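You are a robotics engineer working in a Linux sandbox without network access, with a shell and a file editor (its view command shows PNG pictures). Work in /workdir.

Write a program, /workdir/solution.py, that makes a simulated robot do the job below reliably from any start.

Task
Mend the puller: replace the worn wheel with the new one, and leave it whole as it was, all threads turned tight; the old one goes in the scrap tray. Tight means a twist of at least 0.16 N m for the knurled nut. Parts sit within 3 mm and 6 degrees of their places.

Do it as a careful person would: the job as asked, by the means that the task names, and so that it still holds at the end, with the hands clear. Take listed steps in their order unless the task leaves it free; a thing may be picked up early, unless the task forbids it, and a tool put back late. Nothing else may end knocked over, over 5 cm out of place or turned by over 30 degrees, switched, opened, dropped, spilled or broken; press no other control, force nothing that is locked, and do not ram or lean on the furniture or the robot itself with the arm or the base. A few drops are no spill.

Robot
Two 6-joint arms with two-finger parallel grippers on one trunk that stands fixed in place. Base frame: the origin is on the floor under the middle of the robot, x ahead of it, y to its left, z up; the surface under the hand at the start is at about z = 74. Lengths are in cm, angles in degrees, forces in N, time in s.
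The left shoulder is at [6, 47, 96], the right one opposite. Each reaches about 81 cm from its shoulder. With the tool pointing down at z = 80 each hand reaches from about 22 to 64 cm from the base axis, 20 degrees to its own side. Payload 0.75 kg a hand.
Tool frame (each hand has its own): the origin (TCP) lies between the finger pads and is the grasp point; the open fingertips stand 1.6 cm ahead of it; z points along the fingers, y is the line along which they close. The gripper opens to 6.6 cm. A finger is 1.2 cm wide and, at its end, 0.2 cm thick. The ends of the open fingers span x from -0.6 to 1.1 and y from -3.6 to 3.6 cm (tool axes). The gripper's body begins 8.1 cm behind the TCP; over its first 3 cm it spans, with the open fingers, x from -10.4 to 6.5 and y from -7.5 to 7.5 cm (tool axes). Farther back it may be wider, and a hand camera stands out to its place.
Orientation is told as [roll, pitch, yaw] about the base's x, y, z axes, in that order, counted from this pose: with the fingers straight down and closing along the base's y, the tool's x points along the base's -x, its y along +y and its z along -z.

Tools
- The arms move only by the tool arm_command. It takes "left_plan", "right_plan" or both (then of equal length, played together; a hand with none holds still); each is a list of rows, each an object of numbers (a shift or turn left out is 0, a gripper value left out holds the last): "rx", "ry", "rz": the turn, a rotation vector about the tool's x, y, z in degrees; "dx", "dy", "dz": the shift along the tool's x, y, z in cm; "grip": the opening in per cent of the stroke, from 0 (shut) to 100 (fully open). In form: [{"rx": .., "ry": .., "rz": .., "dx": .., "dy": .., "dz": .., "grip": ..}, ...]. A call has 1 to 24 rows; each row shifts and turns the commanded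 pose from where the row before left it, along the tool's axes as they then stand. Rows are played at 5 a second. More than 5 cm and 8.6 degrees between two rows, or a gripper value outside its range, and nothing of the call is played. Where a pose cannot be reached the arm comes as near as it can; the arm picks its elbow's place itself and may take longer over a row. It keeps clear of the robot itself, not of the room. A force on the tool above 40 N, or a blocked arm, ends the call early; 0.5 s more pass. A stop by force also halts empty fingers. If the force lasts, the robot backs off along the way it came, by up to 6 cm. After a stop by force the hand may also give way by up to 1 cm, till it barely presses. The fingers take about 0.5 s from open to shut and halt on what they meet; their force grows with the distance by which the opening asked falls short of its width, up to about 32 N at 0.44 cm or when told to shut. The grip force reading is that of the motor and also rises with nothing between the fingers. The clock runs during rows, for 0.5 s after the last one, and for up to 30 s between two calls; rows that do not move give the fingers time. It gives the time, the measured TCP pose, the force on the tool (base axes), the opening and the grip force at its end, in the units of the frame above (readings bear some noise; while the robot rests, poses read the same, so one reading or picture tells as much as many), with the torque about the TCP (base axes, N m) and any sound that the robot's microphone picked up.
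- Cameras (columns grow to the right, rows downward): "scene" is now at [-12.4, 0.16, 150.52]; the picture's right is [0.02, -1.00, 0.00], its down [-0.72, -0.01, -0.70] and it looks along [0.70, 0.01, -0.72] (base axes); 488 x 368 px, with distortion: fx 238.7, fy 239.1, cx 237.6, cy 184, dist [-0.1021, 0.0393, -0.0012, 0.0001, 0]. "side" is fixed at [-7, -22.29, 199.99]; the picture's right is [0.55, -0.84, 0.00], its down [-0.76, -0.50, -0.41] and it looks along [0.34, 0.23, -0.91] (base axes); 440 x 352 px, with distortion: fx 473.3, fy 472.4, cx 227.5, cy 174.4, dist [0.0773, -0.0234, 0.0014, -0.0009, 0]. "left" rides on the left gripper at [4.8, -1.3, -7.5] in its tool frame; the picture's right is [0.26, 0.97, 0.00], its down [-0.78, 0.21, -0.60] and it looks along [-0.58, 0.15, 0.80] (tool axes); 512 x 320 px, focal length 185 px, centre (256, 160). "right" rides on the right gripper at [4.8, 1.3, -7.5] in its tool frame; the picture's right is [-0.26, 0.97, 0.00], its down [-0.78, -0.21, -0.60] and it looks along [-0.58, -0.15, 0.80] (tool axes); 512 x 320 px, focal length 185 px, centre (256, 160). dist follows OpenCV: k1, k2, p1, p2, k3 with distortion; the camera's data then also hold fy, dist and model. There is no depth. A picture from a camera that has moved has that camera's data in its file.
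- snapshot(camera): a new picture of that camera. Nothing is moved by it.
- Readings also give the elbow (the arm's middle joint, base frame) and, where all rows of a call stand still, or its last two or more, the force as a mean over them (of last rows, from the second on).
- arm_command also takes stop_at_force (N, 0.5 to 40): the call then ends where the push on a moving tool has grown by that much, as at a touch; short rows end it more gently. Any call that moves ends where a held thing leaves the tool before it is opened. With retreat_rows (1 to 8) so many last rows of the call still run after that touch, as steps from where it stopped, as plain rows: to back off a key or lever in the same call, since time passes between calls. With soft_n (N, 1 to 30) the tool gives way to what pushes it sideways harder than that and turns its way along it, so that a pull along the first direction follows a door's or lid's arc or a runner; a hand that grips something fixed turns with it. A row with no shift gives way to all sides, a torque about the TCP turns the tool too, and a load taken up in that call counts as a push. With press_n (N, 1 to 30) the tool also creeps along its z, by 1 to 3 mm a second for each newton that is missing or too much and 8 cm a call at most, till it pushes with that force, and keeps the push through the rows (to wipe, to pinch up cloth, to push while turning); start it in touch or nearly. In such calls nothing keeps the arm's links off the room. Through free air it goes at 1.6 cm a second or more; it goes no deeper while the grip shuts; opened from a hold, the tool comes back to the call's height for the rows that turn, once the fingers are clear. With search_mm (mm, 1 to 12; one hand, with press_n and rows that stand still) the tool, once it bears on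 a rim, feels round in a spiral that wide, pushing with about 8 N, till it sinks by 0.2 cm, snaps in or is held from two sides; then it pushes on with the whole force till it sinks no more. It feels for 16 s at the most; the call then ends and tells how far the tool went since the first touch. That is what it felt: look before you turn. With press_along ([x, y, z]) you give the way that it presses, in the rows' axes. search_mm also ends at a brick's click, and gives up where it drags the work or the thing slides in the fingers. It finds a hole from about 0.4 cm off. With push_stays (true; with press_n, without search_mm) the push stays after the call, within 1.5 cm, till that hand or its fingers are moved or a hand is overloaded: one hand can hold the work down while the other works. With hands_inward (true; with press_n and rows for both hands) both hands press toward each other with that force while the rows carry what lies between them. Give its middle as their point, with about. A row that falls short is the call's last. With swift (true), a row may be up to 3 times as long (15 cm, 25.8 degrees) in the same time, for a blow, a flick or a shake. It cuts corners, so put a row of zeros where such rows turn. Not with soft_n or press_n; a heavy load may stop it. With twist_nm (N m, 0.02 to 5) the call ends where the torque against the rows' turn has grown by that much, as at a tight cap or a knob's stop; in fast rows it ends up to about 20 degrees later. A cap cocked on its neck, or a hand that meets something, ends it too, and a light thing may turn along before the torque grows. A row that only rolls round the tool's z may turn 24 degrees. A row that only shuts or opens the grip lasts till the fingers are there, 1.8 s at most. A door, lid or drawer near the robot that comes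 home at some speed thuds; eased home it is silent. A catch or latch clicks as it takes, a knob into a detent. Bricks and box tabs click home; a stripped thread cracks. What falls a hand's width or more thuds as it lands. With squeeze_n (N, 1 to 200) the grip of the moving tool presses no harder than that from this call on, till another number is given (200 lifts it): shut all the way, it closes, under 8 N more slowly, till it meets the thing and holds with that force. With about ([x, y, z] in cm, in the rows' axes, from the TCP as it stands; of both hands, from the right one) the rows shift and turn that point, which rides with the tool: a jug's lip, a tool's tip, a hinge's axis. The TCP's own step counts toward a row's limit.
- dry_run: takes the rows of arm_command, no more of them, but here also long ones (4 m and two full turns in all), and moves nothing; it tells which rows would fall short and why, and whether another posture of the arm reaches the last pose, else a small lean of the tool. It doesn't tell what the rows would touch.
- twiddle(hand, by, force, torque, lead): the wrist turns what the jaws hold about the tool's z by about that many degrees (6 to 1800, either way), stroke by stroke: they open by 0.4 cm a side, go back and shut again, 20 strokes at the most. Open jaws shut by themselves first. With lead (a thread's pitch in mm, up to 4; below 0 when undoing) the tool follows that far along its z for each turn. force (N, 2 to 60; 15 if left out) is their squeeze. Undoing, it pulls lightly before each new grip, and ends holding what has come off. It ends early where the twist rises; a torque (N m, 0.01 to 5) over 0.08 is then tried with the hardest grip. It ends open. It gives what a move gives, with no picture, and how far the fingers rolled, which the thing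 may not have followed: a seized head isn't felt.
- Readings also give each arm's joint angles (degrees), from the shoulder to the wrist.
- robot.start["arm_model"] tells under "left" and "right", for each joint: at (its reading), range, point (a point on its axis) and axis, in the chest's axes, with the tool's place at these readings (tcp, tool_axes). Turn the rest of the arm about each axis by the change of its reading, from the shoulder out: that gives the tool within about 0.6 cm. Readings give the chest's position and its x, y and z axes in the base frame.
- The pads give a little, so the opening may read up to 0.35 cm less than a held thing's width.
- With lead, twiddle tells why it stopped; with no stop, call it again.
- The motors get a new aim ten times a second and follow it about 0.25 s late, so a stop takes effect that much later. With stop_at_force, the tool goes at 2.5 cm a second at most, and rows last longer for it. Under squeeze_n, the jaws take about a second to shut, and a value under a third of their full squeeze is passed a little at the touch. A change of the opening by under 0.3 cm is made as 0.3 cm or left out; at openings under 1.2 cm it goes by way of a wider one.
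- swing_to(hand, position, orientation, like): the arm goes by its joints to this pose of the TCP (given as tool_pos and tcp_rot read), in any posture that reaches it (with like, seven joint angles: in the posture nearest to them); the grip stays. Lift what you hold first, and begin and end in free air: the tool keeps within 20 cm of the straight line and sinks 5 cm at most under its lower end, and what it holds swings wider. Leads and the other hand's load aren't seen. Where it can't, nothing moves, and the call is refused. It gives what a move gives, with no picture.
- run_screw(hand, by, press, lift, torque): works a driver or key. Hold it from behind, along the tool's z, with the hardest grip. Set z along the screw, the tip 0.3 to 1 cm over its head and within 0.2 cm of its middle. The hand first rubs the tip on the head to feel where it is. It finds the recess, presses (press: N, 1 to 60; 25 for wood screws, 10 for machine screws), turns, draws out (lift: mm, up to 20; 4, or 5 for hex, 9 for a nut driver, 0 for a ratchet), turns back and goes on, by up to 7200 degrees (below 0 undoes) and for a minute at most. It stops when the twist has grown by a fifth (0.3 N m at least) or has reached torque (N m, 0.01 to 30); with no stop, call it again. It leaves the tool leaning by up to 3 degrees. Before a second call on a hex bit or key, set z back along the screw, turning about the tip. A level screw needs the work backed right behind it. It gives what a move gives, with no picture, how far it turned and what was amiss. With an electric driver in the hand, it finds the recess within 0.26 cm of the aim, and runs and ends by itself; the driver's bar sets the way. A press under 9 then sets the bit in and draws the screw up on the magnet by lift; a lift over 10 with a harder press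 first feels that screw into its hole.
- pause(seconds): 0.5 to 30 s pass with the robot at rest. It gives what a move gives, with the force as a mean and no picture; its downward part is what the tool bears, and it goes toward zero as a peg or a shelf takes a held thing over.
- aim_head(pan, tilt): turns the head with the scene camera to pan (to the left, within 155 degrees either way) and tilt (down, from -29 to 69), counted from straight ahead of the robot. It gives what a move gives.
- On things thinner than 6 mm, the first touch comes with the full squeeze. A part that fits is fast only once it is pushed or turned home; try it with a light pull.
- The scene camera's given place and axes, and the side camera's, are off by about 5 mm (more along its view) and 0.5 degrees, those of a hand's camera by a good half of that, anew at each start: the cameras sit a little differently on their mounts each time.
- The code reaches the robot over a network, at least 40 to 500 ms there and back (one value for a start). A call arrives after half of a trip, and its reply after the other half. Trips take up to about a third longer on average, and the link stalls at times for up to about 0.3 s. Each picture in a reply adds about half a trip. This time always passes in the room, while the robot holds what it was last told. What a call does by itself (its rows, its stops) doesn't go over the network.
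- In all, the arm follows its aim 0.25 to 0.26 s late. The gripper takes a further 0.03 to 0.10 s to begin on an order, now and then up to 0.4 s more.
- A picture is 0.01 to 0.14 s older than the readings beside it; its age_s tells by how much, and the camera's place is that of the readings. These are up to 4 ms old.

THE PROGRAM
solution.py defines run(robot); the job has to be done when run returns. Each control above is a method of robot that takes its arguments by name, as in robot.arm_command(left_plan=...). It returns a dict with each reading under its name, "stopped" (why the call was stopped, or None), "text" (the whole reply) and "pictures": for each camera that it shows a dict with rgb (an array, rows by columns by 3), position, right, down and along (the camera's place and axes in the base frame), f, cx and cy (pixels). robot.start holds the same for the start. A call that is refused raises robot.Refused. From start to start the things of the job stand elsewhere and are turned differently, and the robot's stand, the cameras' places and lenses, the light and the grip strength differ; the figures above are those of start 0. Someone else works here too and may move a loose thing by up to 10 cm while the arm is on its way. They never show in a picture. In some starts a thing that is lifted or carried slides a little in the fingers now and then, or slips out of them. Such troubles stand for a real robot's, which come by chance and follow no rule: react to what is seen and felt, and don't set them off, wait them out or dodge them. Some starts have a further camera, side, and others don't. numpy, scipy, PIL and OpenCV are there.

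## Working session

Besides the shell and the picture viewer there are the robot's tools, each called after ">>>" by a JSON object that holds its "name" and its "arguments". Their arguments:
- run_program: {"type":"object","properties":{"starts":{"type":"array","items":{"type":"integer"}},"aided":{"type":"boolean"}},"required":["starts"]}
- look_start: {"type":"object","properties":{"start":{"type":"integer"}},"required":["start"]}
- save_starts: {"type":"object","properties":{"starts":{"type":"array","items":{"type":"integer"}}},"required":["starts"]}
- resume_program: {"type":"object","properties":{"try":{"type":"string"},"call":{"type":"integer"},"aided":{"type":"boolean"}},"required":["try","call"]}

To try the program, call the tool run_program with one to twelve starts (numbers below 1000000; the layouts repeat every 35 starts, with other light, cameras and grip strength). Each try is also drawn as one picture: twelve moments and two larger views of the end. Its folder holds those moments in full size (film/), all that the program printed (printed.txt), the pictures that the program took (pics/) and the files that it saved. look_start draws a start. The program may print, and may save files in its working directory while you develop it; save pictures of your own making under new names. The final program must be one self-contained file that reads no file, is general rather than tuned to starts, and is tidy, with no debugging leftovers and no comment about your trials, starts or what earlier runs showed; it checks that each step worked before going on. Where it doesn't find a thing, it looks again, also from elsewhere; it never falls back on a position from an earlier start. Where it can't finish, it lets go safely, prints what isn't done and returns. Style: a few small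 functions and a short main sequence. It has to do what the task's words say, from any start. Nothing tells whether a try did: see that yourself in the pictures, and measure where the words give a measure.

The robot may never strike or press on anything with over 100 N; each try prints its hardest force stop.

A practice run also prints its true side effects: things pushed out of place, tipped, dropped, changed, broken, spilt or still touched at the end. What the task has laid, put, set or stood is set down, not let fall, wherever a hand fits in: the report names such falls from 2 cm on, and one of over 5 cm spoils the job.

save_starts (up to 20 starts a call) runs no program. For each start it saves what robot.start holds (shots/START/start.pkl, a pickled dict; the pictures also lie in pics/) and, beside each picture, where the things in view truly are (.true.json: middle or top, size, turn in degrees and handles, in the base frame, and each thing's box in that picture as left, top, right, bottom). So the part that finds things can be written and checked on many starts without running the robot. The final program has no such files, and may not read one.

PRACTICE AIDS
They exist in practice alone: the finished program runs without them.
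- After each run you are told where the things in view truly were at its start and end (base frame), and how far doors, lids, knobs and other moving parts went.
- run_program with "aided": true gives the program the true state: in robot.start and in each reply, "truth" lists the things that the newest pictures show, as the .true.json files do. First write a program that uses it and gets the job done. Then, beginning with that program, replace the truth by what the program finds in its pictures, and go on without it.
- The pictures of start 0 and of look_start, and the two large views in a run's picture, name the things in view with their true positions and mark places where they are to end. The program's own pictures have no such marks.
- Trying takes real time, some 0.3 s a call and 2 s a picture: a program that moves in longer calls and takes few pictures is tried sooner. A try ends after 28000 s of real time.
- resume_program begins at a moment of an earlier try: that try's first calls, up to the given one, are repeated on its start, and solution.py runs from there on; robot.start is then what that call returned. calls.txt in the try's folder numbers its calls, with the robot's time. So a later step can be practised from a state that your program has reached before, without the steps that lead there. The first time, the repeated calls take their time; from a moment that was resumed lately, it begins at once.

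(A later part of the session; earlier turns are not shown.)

View /workdir/v/a.png

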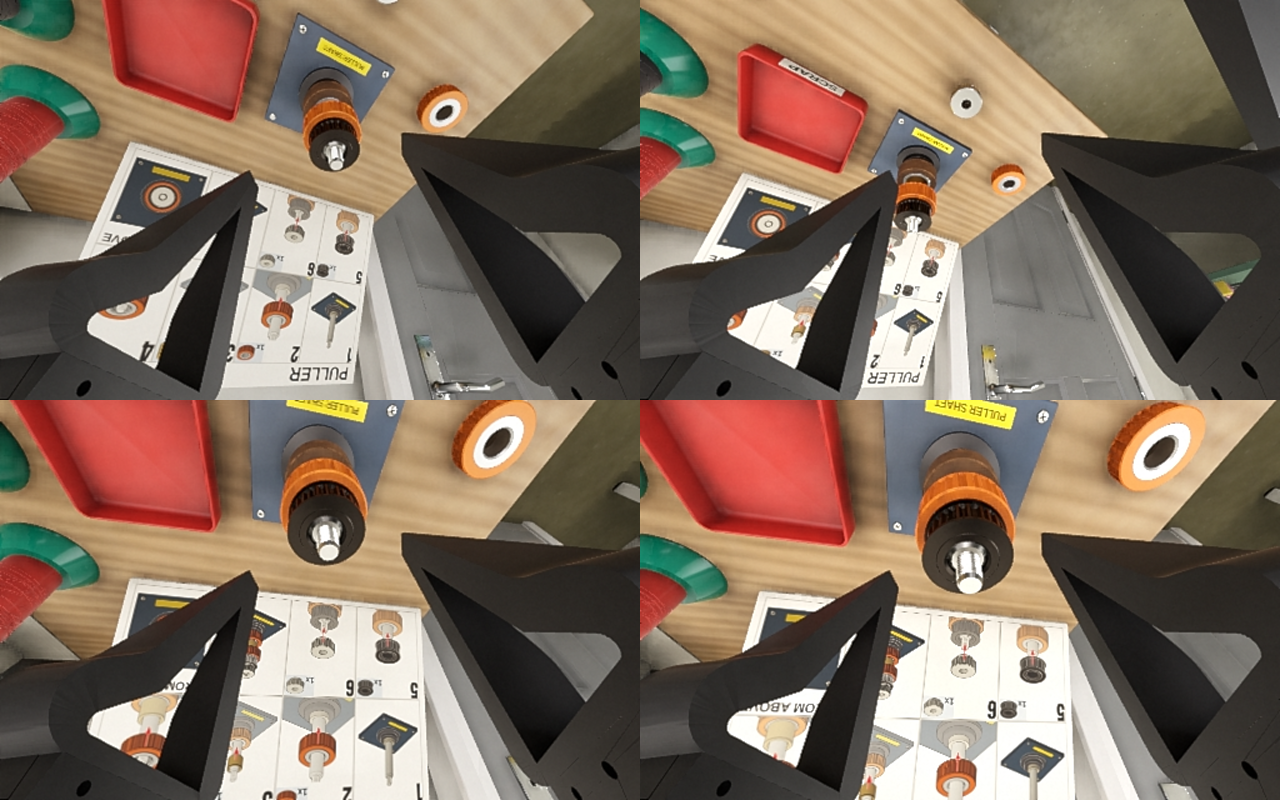

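```bash
cd /workdir; wc -l dev/main.py; sed -n 1,420p dev/main.py
```

```text
1164 dev/main.py
"""Mend the puller: take its stack apart, scrap the worn wheel, rebuild it with the new one, tighten the nut.

Lengths are in cm and angles in degrees. Poses are 4 x 4 matrices in the base frame.
"""
from collections import namedtuple

import cv2
import numpy as np
from numpy.linalg import inv, norm
from scipy import ndimage
from scipy.spatial.transform import Rotation

# ---------------------------------------------------------------- the things and the hand

TABLE = 74.0
UP = np.array([0.0, 0.0, 1.0])
DOWN = np.diag([-1.0, 1.0, -1.0])

# Colours, as ranges of log(red / green), log(blue / green) and log(green) counted from the bench's wood.
WOOD_TONE = (0.2, -0.32, 5.08)
COLOURS = {
    'wood': ((-0.09, 0.11), (-0.13, 0.11), (-0.55, 0.3)),
    'plate': ((-0.5, -0.17), (0.28, 0.7), (-1.1, -0.1)),
    'yellow': ((-0.3, -0.03), (-2.0, -0.12), (0.0, 1.0)),
    'red': ((0.5, 1.6), (-0.05, 0.5), (-2.0, -0.3)),
    'orange': ((0.08, 0.9), (-2.0, -0.1), (-0.9, 0.3)),
    'brown': ((0.08, 0.4), (-0.3, 0.12), (-1.4, -0.15)),
    'brass': ((-0.15, 0.3), (-1.5, -0.14), (-1.2, 0.5)),
    'steel': ((-0.3, 0.0), (0.08, 0.45), (-0.9, 0.8)),
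    'graphite': ((-0.25, 0.08), (0.02, 0.4), (-2.2, -0.4)),
    'dark': ((-1.0, 1.0), (-1.0, 1.0), (-3.0, -0.5)),
    'black': ((-0.4, 0.5), (-0.3, 0.5), (-3.0, -1.0)),
}
# Changes of RGB across an edge whose two sides are known.
ONTO_PLATE, ONTO_LABEL, ONTO_HUB, ANY = (-90, -48, 13), (145, 118, -58), (0, 90, 160), (0, 0, 0)

# body: (from, to, radius); rings: (height, radius, change); face: (radius, colour) on the top.
Shape = namedtuple('Shape', 'height body rings face')
HUB_RINGS = [(2.2, 1.87, ONTO_HUB), (2.25, 1.15, ANY)]
WHEEL = Shape(2.2, (0.12, 2.1, 2.77), HUB_RINGS, [(2.35, 'orange'), (1.5, 'steel'), (0.4, 'dark')])
SHAPES = {
    'new wheel': WHEEL,
    'wheel': WHEEL,
    'worn wheel': Shape(2.2, (0.1, 2.06, 2.74), HUB_RINGS, [(2.35, 'brown'), (1.5, 'steel'), (0.4, 'dark')]),
    'sleeve': Shape(2.4, (0.14, 2.31, 1.57), [(2.4, 1.14, ANY)], [(1.35, 'brass'), (0.5, 'dark')]),
    'pulley': Shape(2.1, (0.1, 2.08, 2.21), [], [(1.85, 'graphite'), (1.35, 'graphite'), (0.4, 'dark')]),
    'nut': Shape(2.0, (0.68, 1.95, 1.81), [(2.0, 0.61, ANY)], [(1.4, 'steel'), (1.0, 'steel'), (0.2, 'dark')]),
}
SEATS = [3.4, 5.6, 8.0, 10.2, 12.3]
SHAFT = [(0.8, 1.0, 3.28), (1.0, 3.4, 2.0), (3.4, 11.91, 0.98), (11.91, 13.8, 0.6)]
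TIP, THREAD_START, PITCH = 14.05, 13.4, 0.175
TRAY_FLOOR = 0.4
TRAVEL = TABLE + 19.5

STROKE, REACH = 6.59, 59.6
GENTLE, FIRM = 9, 200
SWEEP, TIGHT = 310, 0.3
PAD, WRIST = np.array([0.0, 0.0, 1.0]), np.array([0.0, 0.0, -20.0])
# The hand as balls (x, y, z, radius) in the tool frame, with the room that it sweeps when it is drawn back.
HAND = np.array([(x, s * y, z, r) for s in (-1, 1) for x, y, z, r in (
    (0.2, 3.6, 1.2, 0.6), (0, 4.3, -1.2, 1.4), (0, 5, -4.5, 2.6), (0, 5, -9.5, 3.6), (0, 5, -14, 3.2), (0, 5, -18, 3))]
    + [(0, 0, -9.5, 3.6), (-7.5, 0, -11.5, 3.8), (4.8, 0, -8.5, 2.3), (4.8, 0, -15, 2.3), (0, 0, -20, 4.5)])
TRUNK = np.array([(13.5, y, TABLE + 14) for y in range(-60, 61, 2)])


class Setback(Exception):
    """A step went wrong, and may be tried again."""


class Stuck(Exception):
    """The job cannot go on."""


# ---------------------------------------------------------------- geometry

def turn(degrees):
    return Rotation.from_rotvec(np.asarray(degrees, float), degrees=True).as_matrix()


def rotvec(T):
    return Rotation.from_matrix(T[:3, :3]).as_rotvec(degrees=True)


def axes_of(columns):
    return Rotation.from_matrix(np.array(columns, float).T).as_matrix()


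def tool_axes(roll_pitch_yaw):
    return Rotation.from_euler('xyz', roll_pitch_yaw, degrees=True).as_matrix() @ DOWN


def frame(place=(0, 0, 0), axes=np.eye(3)):
    T = np.eye(4)
    T[:3, :3], T[:3, 3] = axes, place
    return T


def apply(T, points):
    return np.asarray(points, float) @ T[:3, :3].T + T[:3, 3]


def nudged(T, x):
    return T @ frame(x[:3], turn(x[3:6]))


def raised(T, by):
    return frame(by * UP) @ T


def backed(T, by):
    return T @ frame(-by * UP)


def rolled(T, by):
    return T @ frame(axes=turn(by * UP))


def way(A, B):
    """The shift and the turn from pose A to pose B, in base axes."""
    return np.r_[B[:3, 3] - A[:3, 3], rotvec(B @ inv(A))]


def ring(radius, z, n=12):
    a = np.arange(n) * 2 * np.pi / n
    return np.c_[radius * np.cos(a), radius * np.sin(a), np.full(n, z)]


def square(half, z, n=5):
    s = np.linspace(-half, half, n, endpoint=False)
    side = np.c_[s, np.full(n, -half), np.full(n, z)]
    return np.vstack([side @ turn(a * UP).T for a in (0, 90, 180, 270)])


def grid(middle, reach, step):
    s = np.arange(-reach, reach + step / 2, step)
    x, y = np.meshgrid(s, s, indexing='ij')
    return np.stack([x, y, 0 * x], -1) + middle


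# ---------------------------------------------------------------- pictures

class Picture:
    def __init__(self, data):
        self.rgb = np.asarray(data['rgb'], np.float32)
        self.pose = frame(data['position'], axes_of([data['right'], data['down'], data['along']]))
        self.focus = np.array([data['f'], data.get('fy', data['f'])])
        self.centre = np.array([data['cx'], data['cy']]) - 0.5
        self.dist = data.get('dist')
        self.hidden = np.ones(self.rgb.shape[:2], np.uint8)
        self.hidden[2:-2, 2:-2] = 0
        red, green, blue = np.log(self.rgb + 12).transpose(2, 0, 1)
        tones, wood = np.dstack([red - green, blue - green, green]), WOOD_TONE
        uv = self.project(apply(inv(self.pose), grid((42, 0, TABLE), 32, 0.5)[28:100]))
        samples = self.pick(tones, uv[self.shows(uv)])
        for width in (1.8, 1.4, 1, 1):
            near = samples[(abs(samples - wood) < width * np.array([0.08, 0.07, 0.4])).all(-1)]
            wood = np.median(near, 0) if len(near) > 100 else wood
        self.tones = tones - wood

    def project(self, points):
        """The pixels of points given in the camera's frame."""
        xy = points[..., :2] / np.maximum(points[..., 2:], 0.3)
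        if self.dist is not None:
            k1, k2, p1, p2, k3 = self.dist
            x, y = np.clip(xy[..., 0], -2, 2), np.clip(xy[..., 1], -2, 2)
            r2 = x * x + y * y
            k = 1 + k1 * r2 + k2 * r2 ** 2 + k3 * r2 ** 3
            xy = np.stack([x * k + 2 * p1 * x * y + p2 * (r2 + 2 * x * x),
                           y * k + p1 * (r2 + 2 * y * y) + 2 * p2 * x * y], -1)
        return self.centre + self.focus * xy

    @staticmethod
    def sample(image, uv):
        return cv2.remap(image, uv.astype(np.float32), None, cv2.INTER_LINEAR, borderMode=cv2.BORDER_REPLICATE)

    @staticmethod
    def pick(image, uv):
        x, y = np.moveaxis(np.clip(np.rint(uv), 0, (image.shape[1] - 1, image.shape[0] - 1)).astype(int), -1, 0)
        return image[y, x]

    def shows(self, uv):
        return self.pick(self.hidden, uv) == 0

    def hide(self, points):
        hull = cv2.convexHull(np.rint(np.clip(self.project(points), -3000, 3000)).astype(np.int32))
        cv2.fillConvexPoly(self.hidden, hull, 1)
        cv2.polylines(self.hidden, [hull], True, 1, 4)

    def has(self, colours, points):
        """For points in the base frame: where the picture shows one of these colours, and where it shows anything."""
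        uv = self.project(apply(inv(self.pose), points))
        low, high = np.array([COLOURS[name] for name in colours.split()]).transpose(2, 0, 1)
        tones, seen = self.pick(self.tones, uv)[..., None, :], self.shows(uv)
        return ((tones > low) & (tones < high)).all(-1).any(-1) & seen, seen

    def share(self, colours, points):
        hits, seen = self.has(colours, points)
        return (hits.mean(-1) + 0.03) / (seen.mean(-1) + 0.1)


def match(picture, swatches, places, yaws=(0,)):
    """The pose, among these places and yaws, where a thing's coloured swatches fit best, and how well (0 to 1)."""
    places, best = places.reshape(-1, 1, 3), (None, -1)
    for yaw in yaws:
        axes = turn(yaw * UP)
        shares = [picture.share(colour, places + points @ axes.T) for colour, points in swatches]
        score = np.exp(np.log(np.maximum(shares, 0.02)).mean(0))
        if score.max() > best[1]:
            near = norm(places[:, 0] - places[score.argmax(), 0], axis=1) < 1.5
            best = frame(places[near & (score > 0.93 * score.max()), 0].mean(0), axes), score.max()
    return best


PULLER_SWATCHES = [('plate', np.array([(x, y, 0.8) for x in (-3.5, -1, 1.5, 4) for y in (-5, -4.2, 4.2, 5)])),
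                   ('yellow', np.array([(-4.5, y, 0.8) for y in np.linspace(-2.7, 2.7, 7)])),
                   ('wood', square(7.3, 0)), ('black', ring(0.8, 9.9, 6))]
TRAY_SWATCHES = [('red', np.vstack([square(4, TRAY_FLOOR), square(1.5, TRAY_FLOOR, 2)])),
                 ('red', square(5.3, 2.6, 8)), ('wood', square(7.2, 1.5, 8))]


def part_swatches(name):
    shape = SHAPES[name]
    ground = [('wood red plate', ring(shape.body[2] + 1.5, 1))]
    return [(colour, ring(r, shape.height)) for r, colour in shape.face] + ground


# ---------------------------------------------------------------- edge models: rows of point, direction, change

def segment(a, b, n, change=ANY, trim=0.06):
    a, b = np.array(a, float), np.array(b, float)
    points = a + (b - a) * np.linspace(trim, 1 - trim, n)[:, None]
    return np.c_[points, np.tile((b - a) / norm(b - a), (n, 1)), np.tile(change, (n, 1))]


def circle(z, radius, change=ANY):
    points = ring(radius, z, int(20 + 10 * radius))
    return np.c_[points, np.cross(UP, points) / radius, np.tile(change, (len(points), 1))]


def flanks(z0, z1, radius, eye):
    towards, aside = np.arctan2(eye[1], eye[0]), np.arccos(radius / max(norm(eye[:2]), radius))
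    feet = [radius * np.array([np.cos(a), np.sin(a), 0]) for a in (towards - aside, towards + aside)]
    return np.vstack([segment(foot + z0 * UP, foot + z1 * UP, 5, trim=0.15) for foot in feet])


def in_sight(edges, eye, cylinders, slack=0.03):
    """The edges that none of these upright cylinders hides from the eye."""
    points, ray = edges[:, :3], eye - edges[:, :3] + 1e-9
    nearest = -(points[:, :2] * ray[:, :2]).sum(1) / (ray[:, :2] ** 2).sum(1)
    hidden = np.zeros(len(points), bool)
    for z0, z1, radius in cylinders:
        ends = np.sort(np.c_[z0 + slack - points[:, 2], z1 - slack - points[:, 2]] / ray[:, 2:], axis=1)
        low, high = np.maximum(ends[:, 0], 0), np.minimum(ends[:, 1], 1)
        closest = points[:, :2] + np.clip(nearest, low, high)[:, None] * ray[:, :2]
        hidden |= (high > low) & (norm(closest, axis=1) < radius - slack)
    return edges[~hidden]


def part_edges(name, eye, z=0.0):
    z0, z1, radius = SHAPES[name].body
    edges = [circle(z + z0, radius), circle(z + z1, radius), flanks(z + z0, z + z1, radius, eye)]
    edges += [circle(z + height, r, change) for height, r, change in SHAPES[name].rings]
    return in_sight(np.vstack(edges), eye, [(z + z0, z + z1, radius)])


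def plate_edges(eye):
    edges, corners = [], np.array([(-6, -6), (6, -6), (6, 6), (-6, 6)])
    for a, b in zip(corners, np.roll(corners, -1, 0)):
        z = 0 if (a + b) @ eye[:2] > 72 else 0.8
        edges.append(segment((*a, z), (*b, z), 24, ONTO_PLATE))
    label = np.array([(-5.14, -3.17, 0.8), (-3.89, -3.17, 0.8), (-3.89, 3.17, 0.8), (-5.14, 3.17, 0.8)])
    for a, b, n in zip(label, np.roll(label, -1, 0), (3, 14, 3, 14)):
        edges.append(segment(a, b, n, ONTO_LABEL, 0.8 / n))
    return np.vstack(edges)


def puller_edges(stack, eye):
    solid = SHAFT + [np.add(SHAPES[name].body, (z, z, 0)) for name, z in zip(stack, SEATS)]
    edges = [circle(1.0, 3.28)] + [part_edges(name, eye, z) for name, z in zip(stack, SEATS)]
    if 'nut' not in stack:
        edges += [circle(11.91, 0.98), circle(TIP, 0.5), flanks(12.3, 13.8, 0.6, eye)]
    return np.vstack([in_sight(plate_edges(eye), eye, solid, -0.15), in_sight(np.vstack(edges), eye, solid)])


def finger_edges(width):
    edges = []
    for s in (-1, 1):
        near, far = (np.array([x, s * (width / 2 + 0.073), 1.82]) for x in (0.8, -0.255))
        change = np.full(3, -60.0 * s)
        edges += [segment(near + (0.436, 0.76 * s, -2), near, 12, change, 0.1), segment(near, far, 5, change, 0.2),
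                  segment(far, far + (-1.208, 0.288 * s, -4), 14, change, 0.1)]
    return np.vstack(edges)


def finger_hulls(width):
    tip = ((0.8, 0.07, 1.82), (-0.26, 0.07, 1.82), (-2.2, 0.4, -5), (2, 2.2, -3.8), (2, 0.3, -5), (0, 3, -5))
    root = ((2.6, 0.8, -3.9), (2.6, 3.2, -3.9), (2.6, 3.2, -6), (-2.5, 0.4, -5), (-2.5, 0.4, -7.5), (2.6, 0.4, -6),
            (2, 0.5, -3.4))
    return [[(x, s * (width / 2 + y), z) for x, y, z in hull] for s in (-1, 1) for hull in (tip, root)]


# ---------------------------------------------------------------- fitting edge models to pictures

def traced(picture, T, edges):
    uv = picture.project(apply(T, edges[:, :3]))
    along = picture.project(apply(T, edges[:, :3] + 0.01 * edges[:, 3:6])) - uv
    along /= np.maximum(norm(along, axis=1), 1e-9)[:, None]
    return uv, along, np.c_[along[:, 1], -along[:, 0]]


def contrast(gradient, changes):
    size = norm(changes, axis=-1)
    signed = (gradient * changes).sum(-1) / np.maximum(size, 1)
    return np.where(size > 0, np.maximum(signed, 0), norm(gradient, axis=-1))


def coarse_offsets(picture, T, edges, reach):
    """How far each edge has to go when the whole model is shifted and scaled onto the picture."""
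    uv, _, across = traced(picture, T, edges)
    soft, best = cv2.GaussianBlur(picture.rgb, (0, 0), 1.5), (-1, uv)
    for scale in (0.92, 0.96, 1.0, 1.04, 1.08):
        at = uv.mean(0) + scale * (uv - uv.mean(0)) + grid(0, reach, 1.5)[..., :2].reshape(-1, 1, 2)
        gradient = (picture.sample(soft, at + 1.5 * across) - picture.sample(soft, at - 1.5 * across)) / 3
        score = (np.sqrt(np.minimum(contrast(gradient, edges[:, 6:]), 15)) * picture.shows(at)).sum(1)
        if score.max() > best[0]:
            best = score.max(), at[score.argmax()]
    return ((best[1] - uv) * across).sum(1), 0.3 * picture.shows(best[1])


def fine_offsets(picture, T, edges, reach):
    """How far each edge lies from the nearest strong edge of the picture, and the weight of that."""
    uv, along, across = traced(picture, T, edges)
    steps = np.arange(-reach - 1.5, reach + 1.6, 0.5)
    at = uv[:, None] + across[:, None] * steps[:, None]
    profile = sum(picture.sample(picture.rgb, at + k * along[:, None]) for k in (-1, 0, 1)) / 3
    g = contrast(2 * ndimage.gaussian_filter1d(profile, 1.3, axis=1, order=1), edges[:, None, 6:])
    peak = (g[:, 1:-1] >= g[:, :-2]) & (g[:, 1:-1] > g[:, 2:]) & (abs(steps[1:-1]) <= reach)
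    i, k = np.arange(len(g)), np.argmax(peak * g[:, 1:-1] * np.exp(-0.5 * (steps[1:-1] / reach) ** 2), axis=1)
    a, b, c = g[i, k], g[i, k + 1], g[i, k + 2]
    offset = np.clip(steps[k + 1] + 0.25 * (a - c) / np.minimum(a - 2 * b + c, -1e-6), -reach - 1, reach + 1)
    return offset, np.clip((b - 3) / 10, 0, 1) * peak[i, k] * picture.shows(uv)


def fit(picture, placed, model, doubt, search=0, x=0):
    """Find the correction x, of covariance doubt, with which placed(x) lays the model's edges on the picture.

    Gives x, its new covariance and the share of the edges in view that were met.
    """
    x, hold = x + np.zeros(len(doubt)), inv(doubt)
    for reach in [0] * bool(search) + [5, 3.5, 2.5, 1.5, 1.5]:
        T = placed(x)
        edges = model(inv(T)[:3, 3])
        if len(edges) < 20:
            return x, doubt, 0.0
        uv, _, across = traced(picture, T, edges)
        offset, weight = fine_offsets(picture, T, edges, reach) if reach else coarse_offsets(picture, T, edges, search)
        moved = np.array([picture.project(apply(placed(x + 0.01 * e), edges[:, :3])) for e in np.eye(len(x))])
        J, step = ((moved - uv) * across).sum(-1).T / 0.01, np.zeros(len(x))
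        for _ in range(5):
            miss = offset - J @ step
            w = weight / (1 + (miss / (0.35 * (reach or 100))) ** 2) ** 2 / 0.8 ** 2
            H = J.T @ (J * w[:, None]) + hold
            step = np.linalg.solve(H, J.T @ (w * offset) - hold @ x)
        x = x + step
    return x, inv(H), ((weight > 0.2) & (abs(miss) < 1)).sum() / max(picture.shows(uv).sum(), min(0.5 * len(uv), 70))


def fit_puller(picture, placed, stack, doubt, search):
    """As fit, for the puller; where that fits poorly, it begins again with the plate alone, from other guesses."""
    def plate(eye):
        edges = puller_edges(stack, eye)
        return edges[edges[:, 2] < 0.9]
    best = fit(picture, placed, lambda eye: puller_edges(stack, eye), doubt, search)
    for guess in np.linspace(0, 1.2, 8)[:, None] * np.random.default_rng(0).multivariate_normal(0 * doubt[0], doubt, 8):
        if best[2] > 0.82:
            break
        x, _, _ = fit(picture, placed, plate, doubt, search + 8, guess)
        best = max(best, fit(picture, placed, lambda eye: puller_edges(stack, eye), doubt, 8, x), key=lambda f: f[2])
    return best


def fit_part(picture, name, pose, spreads, reach):
    """A part's pose in a picture, from a guess that is off by about these spreads, and the share of edges met."""
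    def placed(x):
        return inv(picture.pose) @ nudged(pose, x) @ np.diag([1 + x[6] / 100] * 2 + [1, 1])
    doubt = np.diag(np.square([*spreads, 0.01, 1.5]))
    search = reach * picture.focus[0] / norm(way(picture.pose, pose)[:3])
    x, _, share = fit(picture, placed, lambda eye: part_edges(name, eye), doubt, search)
    return nudged(pose, x), share


# ---------------------------------------------------------------- an arm

class Arm:
    """An arm whose true pose is its read pose plus errors (joint offsets, a shift) learnt from its camera."""

    PLAY = np.array([0.12, 0.52, 0.36, 0.12, 0.18, 0.12])
    DOUBT = np.diag(np.square([1.5, 1, 1.5, 2, 2, 4, 1.5, 1.5, 0.7]))

    def __init__(self, robot, side):
        self.robot, self.side, self.sign = robot, side, 1 if side == 'left' else -1
        model = robot.start['arm_model'][side]
        chest = frame(robot.start['chest position'], np.array(robot.start['chest axes']).T)
        self.used = [i for i, axis in enumerate(model['axis']) if norm(axis) > 0.5]
        self.q0 = np.array(model['at'])[self.used]
        self.points = apply(chest, np.array(model['point'])[self.used])
        self.axes = np.array(model['axis'])[self.used] @ chest[:3, :3].T
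        self.axes /= norm(self.axes, axis=1)[:, None]
        self.home = chest @ frame(model['tcp'], axes_of(model['tool_axes']))
        self.shoulder = self.points[1]
        s = self.sign
        self.mount = frame((4.83, -1.275 * s, -7.44), axes_of(
            [(0.256 * s, 0.9667, 0), (-0.7759, 0.2054 * s, -0.5966), (-0.5767, 0.1528 * s, 0.8026)]))
        self.error, self.doubt = np.zeros(9), self.DOUBT
        self.slack, self.calibrated = np.zeros(6), False
        self.held, self.load, self.askew, self.lean, self.troubles = None, None, False, 0, []
        self.note(robot.start)
        self.q_seen = self.q

    def forward(self, q):
```

```bash
cd /workdir; sed -n 420,800p dev/main.py
```

```text
    def forward(self, q):
        T, points, axes = np.eye(4), [], []
        for point, axis, R in zip(self.points, self.axes, turn(self.axes * (q - self.q0)[:, None])):
            points.append(apply(T, point))
            axes.append(T[:3, :3] @ axis)
            T = T @ frame(point - R @ point, R)
        T = T @ self.home
        return T, np.c_[np.radians(np.cross(axes, T[:3, 3] - np.array(points))), axes].T

    def solve(self, goal, q):
        for _ in range(20):
            T, J = self.forward(q)
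            miss = way(T, goal)
            if abs(miss).max() < 2e-3:
                break
            q = q + np.clip(np.linalg.solve(J.T @ J + 1e-5 * np.eye(6), J.T @ miss), -10, 10)
        return q

    def note(self, reply):
        def read(what):
            return np.array(reply[f'{self.side}_{what}'])
        self.q = self.solve(frame(read('tool_pos'), tool_axes(read('tcp_rot'))), read('joint angles')[self.used])
        self.width, self.force, self.torque = float(read('width')), read('ft_force'), read('torque')

    def roll_angle(self, q):
        """How far the last joint has turned the hand about the tool's z."""
        return q[5] * np.sign(self.axes[5] @ self.home[:3, 2])

    def pose(self, change=0):
        error = self.error + change
        return frame(error[6:]) @ self.forward(self.q + error[:6])[0]

    def aimed(self, place, lean=0, swing=0):
        """The tool at a place, its fingers leaning away from the shoulder and its camera on the near side."""
        dx, dy = place[:2] - self.shoulder[:2]
        return frame(place, tool_axes([0, -lean, np.degrees(np.arctan2(dy, dx)) + swing]))

    def span(self, pose):
        return norm(apply(pose, WRIST) - self.shoulder)

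    def within_reach(self, pose):
        """The pose, leaned as far as is needed to bring the wrist within the arm's reach."""
        axis = np.cross(apply(pose, WRIST) - pose[:3, 3], self.shoulder - pose[:3, 3])
        poses = (frame(pose[:3, 3], turn(a * axis / norm(axis)) @ pose[:3, :3]) for a in np.arange(0, 40, 0.5))
        return next((T for T in poses if self.span(T) < REACH + 0.2), pose)

    def send(self, rows, **options):
        """Play rows; tells whether all were played."""
        for k in range(0, len(rows), 24):
            reply = self.robot.arm_command(**{self.side + '_plan': rows[k:k + 24]}, **options)
            self.note(reply)
            if self.held and self.width < 2 * SHAPES[self.held].body[2] - 0.8:
                name, self.held = self.held, None
                raise Setback(f'the {name} slipped out of the fingers')
            if reply['stopped'] or 'out of reach' in reply['text']:
                self.slack = np.zeros(6)
                return False
        return True

    def move(self, *goals, step=2.5, **options):
        """Go straight through these poses, aiming each joint beyond its goal by what its friction holds back."""
        start, q, slack, rows = self.pose(), self.q, self.slack, []
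        last = self.forward(q + slack)[0]
        for goal in map(self.within_reach, goals):
            leg = way(start, goal)
            n = int(max(np.ceil(norm(leg[:3]) / step), np.ceil(norm(leg[3:]) / 6), 1))
            for f in np.arange(1, n + 1) / n:
                via = frame(start[:3, 3] + f * leg[:3] - self.error[6:], turn(f * leg[3:]) @ start[:3, :3])
                change = self.solve(via, q + self.error[:6]) - self.error[:6] - q
                slack = np.clip(slack + 10 * self.PLAY * change, -self.PLAY, self.PLAY)
                q = q + change
                aim = self.forward(q + slack)[0]
                row, last = inv(last) @ aim, aim
                parts = int(max(np.ceil(norm(row[:3, 3]) / 4.8), np.ceil(norm(rotvec(row)) / 8.4), 1))
                numbers = np.r_[row[:3, 3], rotvec(row)] / parts
                rows += [dict(zip(('dx', 'dy', 'dz', 'rx', 'ry', 'rz'), numbers.tolist()))] * parts
            start = goal
        before = self.q
        if not self.send(rows + [{'dx': 0.0}], **options):
            return False
        self.slack = np.where(abs(self.q - before) > 0.25, slack, np.clip(q + slack - self.q, -self.PLAY, self.PLAY))
        return True

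    def go(self, *goals, **options):
        if not self.move(*goals, **options):
            raise Setback(f'the {self.side} arm was held up on its way')

    def settle(self, goal):
        """Go slowly to a pose, and aim again while the soft joints leave the hand too far off it."""
        for _ in range(3):
            self.go(goal, step=0.5)
            if abs(way(self.pose(), goal)[:3]).max() < 0.28:
                break

    def travel(self, goal):
        """Go to a pose by way of a height that clears the shaft."""
        ends = [raised(T, max(TRAVEL - T[2, 3], 0)) for T in (self.pose(), goal)]
        if abs(self.solve(goal, self.q)[5]) > 170:
            ends.insert(1, rolled(ends[0], -self.roll_angle(self.q)))
        self.go(*ends, goal, step=3.5)

    def rest(self):
        here = self.pose()
        self.go(raised(here, max(TRAVEL - here[2, 3], 0)), self.aimed(here[:3, 3] * (1, 1, 0) + (0, 0, TABLE + 27), 35),
                self.aimed(np.array([28, 33 * self.sign, TABLE + 36]), 25), step=4)

    def grip(self, opening, squeeze=FIRM):
        self.send([{'grip': min(100 * opening / STROKE, 100.0)}, {'dx': 0.0}], squeeze_n=squeeze)

    def roll_to(self, angle, step=23.0, **options):
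        """Turn the hand about its own axis, following the thread; tells whether it got there."""
        by = angle - self.roll_angle(self.q)
        n = int(abs(by) / step) + 1
        return self.send([{'rz': by / n, 'dz': PITCH * by / 360 / n}] * n + [{'dx': 0.0}], **options)

    def push(self, force, rows, roll=0):
        """Creep along the fingers, or back with a force below 0, up to that force."""
        self.send([{'rz': roll / rows}] * rows, press_n=abs(force), press_along=[0, 0, 1 if force > 0 else -1])
        self.slack = np.zeros(6)

    def snapshot(self):
        picture = Picture(self.robot.snapshot(camera=self.side)['pictures'][self.side])
        picture.pose = self.pose() @ self.mount
        return picture

    def look(self):
        """A picture with the fingers and the load masked; measures on the way how the load sits in the hand."""
        picture, hulls = self.snapshot(), finger_hulls(self.width)
        if self.held:
            kept, share = fit_part(picture, self.held, self.pose() @ self.load, (0.15, 0.15, 0.05, 1, 1), 0.5)
            slid, better = fit_part(picture, self.held, self.pose() @ self.load, (0.4, 0.4, 0.4, 6, 6), 1.2)
            self.askew = max(share, better) < 0.53
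            if not self.askew:
                self.load = inv(self.pose()) @ (slid if better > share + 0.035 else kept)
            z0, z1, radius = SHAPES[self.held].body
            hulls.append(apply(self.load, np.vstack([ring(radius + 0.1, z, 24) for z in (z0, z1)])))
        for hull in hulls:
            picture.hide(apply(inv(self.mount), hull))
        return picture

    def find_camera(self):
        """Measure from the open fingers' edges where the camera sits on the hand."""
        def placed(x):
            return inv(self.mount) @ frame(x)
        x, _, share = fit(self.snapshot(), placed, lambda eye: finger_edges(self.width), 0.4 ** 2 * np.eye(3), 18)
        if share > 0.8:
            self.mount = inv(placed(x))
        return share > 0.8

    def sight(self, bench, search=8):
        """Correct the arm's errors from a picture of the puller; gives the picture, or None if it did not fit."""
        picture = self.look()
        doubt = self.doubt + np.diag(np.square(np.r_[0.06 + 0.02 * abs(self.q - self.q_seen), [0.04] * 3]))
        x, doubt, share = fit_puller(picture, lambda x: inv(self.pose(x) @ self.mount) @ bench.puller,
                                     bench.stack, doubt, search)
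        if share < 0.64:
            self.doubt = self.doubt + 0.1 * self.DOUBT
            return None
        self.error, self.doubt, self.q_seen = self.error + x, doubt, self.q
        picture.pose = self.pose() @ self.mount
        return picture


# ---------------------------------------------------------------- the bench

class Bench:
    """Where everything is: the puller and its stack, the tray, the loose parts, the free wood and the obstacles."""

    def __init__(self, robot):
        self.robot, self.loose, self.working, self.nut_height = robot, {}, None, SEATS[4]
        self.arms = [Arm(robot, 'left'), Arm(robot, 'right')]
        self.stack = ['worn wheel', 'sleeve', 'wheel', 'pulley', 'nut']
        for picture in self.views():
            if self.survey(picture):
                return
        raise Stuck('the puller, the tray or the new wheel is not to be seen')

    def snapshot(self):
        return Picture(self.robot.snapshot(camera='scene')['pictures']['scene'])

    def views(self):
        yield self.snapshot()
        for pan, tilt in ((0, 55), (25, 52), (-25, 52)):
            self.robot.aim_head(pan=pan, tilt=tilt)
            yield self.snapshot()

    def survey(self, picture):
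        area = grid((45, 0, TABLE), 54, 1)[25:85]
        rough, _ = match(picture, PULLER_SWATCHES, area, range(-90, 91, 15))
        yaws = rotvec(rough)[2] + np.arange(-12, 13, 2)
        rough, score = match(picture, PULLER_SWATCHES, grid(rough[:3, 3], 2, 0.25), yaws)
        x, _, _ = fit(picture, lambda x: inv(picture.pose) @ nudged(rough, x), plate_edges,
                      np.diag(np.square([0.5, 0.5, 0.01, 0.01, 0.01, 5])))
        self.puller = nudged(rough, x)
        self.axis = self.puller[:3, 3]
        self.tray = self.spot_tray(picture, self.axis, 36)
        spare = self.spot_part(picture, 'new wheel', self.axis, 36)
        if score < 0.5 or self.tray is None or spare is None:
            return False
        self.loose['new wheel'] = spare
        near_side = (picture.pose[:3, 3] - self.axis) * (1, 1, 0)
        treads = [self.axis + 2.7 * near_side / norm(near_side) + ring(0.4, SEATS[k] + 1) for k in (0, 2)]
        if np.argmax(picture.share('brown', np.array(treads))) == 1:
            self.stack[0], self.stack[2] = self.stack[2], self.stack[0]
        self.chart(picture)
        return True

    @staticmethod
    def spot_tray(picture, near, reach):
        rough, _ = match(picture, TRAY_SWATCHES, grid(near, reach, 1), range(0, 90, 15))
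        pose, score = match(picture, TRAY_SWATCHES, grid(rough[:3, 3], 2, 0.25), range(0, 90, 5))
        return pose if score > 0.5 else None

    def spot_part(self, picture, name, near, reach, rejected=()):
        """Where a loose part stands by its colours, or None."""
        places = grid((*near[:2], TABLE), reach, 0.4).reshape(-1, 3)
        taken = [place for other, place in self.loose.items() if other != name] + [self.axis, *rejected]
        places = places[norm(places[:, None] - taken, axis=2).min(1) > 3.5]
        pose, score = match(picture, part_swatches(name), places) if len(places) else (None, 0)
        return pose[:3, 3] if score > 0.35 else None

    def chart(self, picture):
        """Map the free wood; whatever else covers the bench and is not known counts as a tall obstacle."""
        cells = grid(self.axis, 45, 0.5)
        wood = ndimage.binary_opening(ndimage.binary_closing(picture.has('wood', cells)[0]), iterations=2)
        patches, _ = ndimage.label(wood)
        sizes = np.bincount(patches[wood])
        bench, large = patches == sizes.argmax(), wood & (sizes[patches] > 200)
        for corners in (apply(self.puller, np.vstack([square(7.2, 0), ring(3, TIP + 1)])),
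                        apply(self.tray, np.vstack([square(7.2, 0), square(7.2, 3)])),
                        self.loose['new wheel'] + np.vstack([ring(4, 0), ring(4, 2.2)])):
            picture.hide(apply(inv(picture.pose), corners))
        seen = picture.has('wood', cells)[1] & (cells[..., 0] > 24)
        depth, side, _ = apply(inv(self.puller), cells).transpose(2, 0, 1)
        on_top = (depth > depth[bench].min() + 2) & (side > side[large].min() + 3) & (side < side[large].max() - 3)
        other = ndimage.binary_opening(seen & on_top & ~wood, iterations=2)
        inside = 0.5 * ndimage.distance_transform_edt(other)
        self.tall = np.vstack([cells[(inside > a) & (inside <= a + 0.5)][::3] + z * UP for a, z in ((0, 5), (1, 18))])
        room = 0.5 * ndimage.distance_transform_edt(bench)[::3, ::3]
        self.spots, self.room = cells[::3, ::3][room > 3.4], room[room > 3.4]

    def in_tray(self, place):
        return abs(apply(inv(self.tray), place)[:2]).max() < 4.5

    def ground(self, place):
        """The point of the bench, the tray's floor or the puller's plate that lies under a place."""
        on_plate = abs(apply(inv(self.puller), place)[:2]).max() < 5.5
        return np.r_[place[:2], TABLE + 0.8 * on_plate + TRAY_FLOOR * self.in_tray(place)]

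    def seat(self, level):
        return self.axis + SEATS[level] * UP

    def columns(self, but, shaft):
        """The obstacles as upright columns (x, y, top, radius), without one part, and maybe without the shaft."""
        groups = [(self.tall, 0.3), (TRUNK, 3), (apply(self.puller, square(5.5, 0.8, 8)), 0.5),
                  (apply(self.tray, square(5.8, 3, 10)), 0.3)]
        groups += [([place + 2.4 * UP], SHAPES[name].body[2]) for name, place in self.loose.items() if name != but]
        groups += [([self.axis + (TIP + 0.3) * UP], 2.8)] * shaft
        return np.vstack([np.c_[points, np.full(len(points), radius)] for points, radius in groups])


# ---------------------------------------------------------------- choosing an arm and a grasp

Plan = namedtuple('Plan', 'cost arm lean swing foot end')


def grasp_pose(arm, foot, lean, swing):
    """The hand round a part that stands on foot, with the fingertips half a centimetre over that."""
    axes, a = arm.aimed(foot, lean, swing)[:3, :3], np.radians(lean)
    return frame(foot + (0.5 + 0.82 * np.cos(a) + 0.6 * np.sin(a)) * UP - axes @ PAD, axes)


def strain(arm, pose, columns):
    """A cost for a pose that stretches the arm, strains its wrist, is near an obstacle or has failed before."""
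    if arm.span(pose) > REACH:
        return 1000
    wrist, span = apply(pose, WRIST) - arm.shoulder, arm.span(raised(pose, max(TRAVEL - pose[2, 3], 0)))
    pitch = np.arcsin(wrist[2] / norm(wrist)) - np.arccos(norm(wrist) / 60.6)
    forearm = np.r_[np.cos(pitch) * wrist[:2] / norm(wrist[:2]), np.sin(pitch)]
    hinge = np.cross(forearm, pose[:3, 2])
    bend, roll = np.degrees(np.arccos([forearm @ pose[:3, 2], hinge @ pose[:3, 1] / (norm(hinge) + 1e-9)]))
    posture = 0.4 * max(span - 56, 0) ** 2 + 0.03 * max(35 - bend, 0) ** 2 + 0.03 * max(roll - 125, 0) ** 2
    balls = np.vstack([np.c_[apply(pose, HAND[:, :3]), HAND[:, 3]], np.r_[arm.shoulder + wrist - 9 * forearm, 5.5]])
    aside = np.maximum(norm(balls[:, None, :2] - columns[:, :2], axis=2) - columns[:, 3], 0)
    gaps = np.hypot(aside, np.maximum(balls[:, None, 2] - columns[:, 2], 0)).min(1) - balls[:, 3]
    crowding = (2 * np.maximum(np.minimum(0.7 * balls[:, 3], 2.5) - gaps, 0) ** 2 + 30 * np.maximum(-gaps, 0)).sum()
    failures = sum(norm(way(T, pose)[:3]) < 15 and norm(way(T, pose)[3:]) < 20 for T in arm.troubles)
    return posture + crowding + 3 * failures ** 3


def best_grasp(arm, bench, name, feet, lean):
    """The cheapest (cost, swing, foot, pose) for a part at one of these feet, which come with costs of their own."""
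    on_shaft = norm(feet[0][0][:2] - bench.axis[:2]) < 1
    columns, options = bench.columns(name, not on_shaft), []
    for foot, extra in feet:
        for swing in range(-90, 91, 15) if len(feet) == 1 else (-40, 0, 40):
            pose = grasp_pose(arm, foot, lean, swing)
            palm_on_tip = on_shaft and apply(inv(pose), bench.axis + TIP * UP)[2] < -7.1
            cost = extra + strain(arm, pose, columns) + (swing / 45) ** 2 + 1000 * palm_on_tip
            options.append((cost, swing, foot, pose))
    return min(options, key=lambda option: option[0])


def nut_hand(bench):
    """The nut is turned by the nearer arm, with the least lean that its reach allows."""
    arm, foot = min(bench.arms, key=lambda arm: norm(arm.shoulder - bench.axis)), bench.axis + THREAD_START * UP
    return arm, next((lean for lean in range(15) if arm.span(grasp_pose(arm, foot, lean, 0)) < REACH), 15)


def plan(bench, name, source, targets, hands, limit=500):
    """The (arm, lean) that serves best at both ends of a part's way; None if none takes it up under the limit."""
    plans = []
    for arm, lean in hands:
        cost, swing = best_grasp(arm, bench, name, [(source, 0)], lean)[:2] if source is not None else (0, 0)
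        if cost < limit:
            more, _, foot, end = best_grasp(arm, bench, name, targets, lean)
            cost += more + 3 * (arm is not bench.working) + (lean / 20) ** 2
            plans.append(Plan(cost, arm, lean, swing, foot, end))
    return min((option for option in plans if option.cost < 500), key=lambda option: option.cost, default=None)


def parking(bench, name):
    """Free spots on the bench, each with a cost: near the puller, with wood all round, apart from other parts."""
    others = [place for other, place in bench.loose.items() if other != name] + [bench.axis]
    apart = norm(bench.spots[:, None] - others, axis=2).min(1)
    away = norm(bench.spots - bench.axis, axis=1)
    cost = 0.2 * away + 1.5 * np.maximum(5.5 - bench.room, 0) ** 2 + np.maximum(9 - apart, 0) ** 2
    if name == 'nut':
        cost += np.maximum(norm((bench.spots - nut_hand(bench)[0].shoulder)[:, :2], axis=1) - 52, 0) ** 2
    good = np.flatnonzero((apart > 6) & (away < 27))
    if len(good) < 2:
        raise Stuck(f'there is no room to lay the {name} down')
    return [(bench.spots[k], cost[k]) for k in good[np.argsort(cost[good])][:100:2]]


# ---------------------------------------------------------------- handling

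def viewpoints(arm, place):
    """Poses from which the hand's camera sees a place from several sides."""
    lean = np.clip(3 * (norm((place - arm.shoulder)[:2]) - 57), 12, 35)
    for more, swing in ((0, 0), (3, 35), (3, -35), (8, 15), (8, -15), (15, 0)):
        yield arm.aimed(place + 8 * UP, lean + more, swing) @ frame((3, 0, -15.5))


def call_up(arm, bench):
    """Make this the working arm; the first time, it finds its camera and its errors from views of the puller."""
    if bench.working is not arm:
        (bench.working or bench.arms[arm.sign > 0]).rest()
        bench.working = arm
    if arm.calibrated:
        return
    camera_found, views = False, 0
    for pose in viewpoints(arm, bench.axis):
        arm.travel(pose)
        camera_found = camera_found or arm.find_camera()
        views += bool(camera_found and arm.sight(bench, 14 if views else 33))
        if views == 3:
            break
    if not views:
        raise Stuck(f'the {arm.side} hand does not see the puller')
    arm.calibrated = True


def stand_off(pose):
    """The hand drawn back along its fingers till it clears the shaft."""
    return backed(pose, np.clip((TRAVEL - 2 - pose[2, 3]) / -pose[2, 2], 3, 16))


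def carrying(arm, foot, planned):
    """The hand's pose, near the planned one, that holds the load upright on this foot."""
    axes = planned[:3, :3] @ arm.load[:3, :3]
    return frame(foot, turn(np.degrees(np.cross(axes[:, 2], UP))) @ axes) @ inv(arm.load)


def height_on_shaft(picture, bench, name, guess):
    """How high the foot of a part on the shaft is, or None if the picture does not show it there."""
    pose, share = fit_part(picture, name, frame(bench.axis + guess * UP), (0.06, 0.06, 0.5, 1, 1), 0.7)
    return pose[2, 3] - TABLE if share > 0.5 else None


def check_seated(arm, bench):
```

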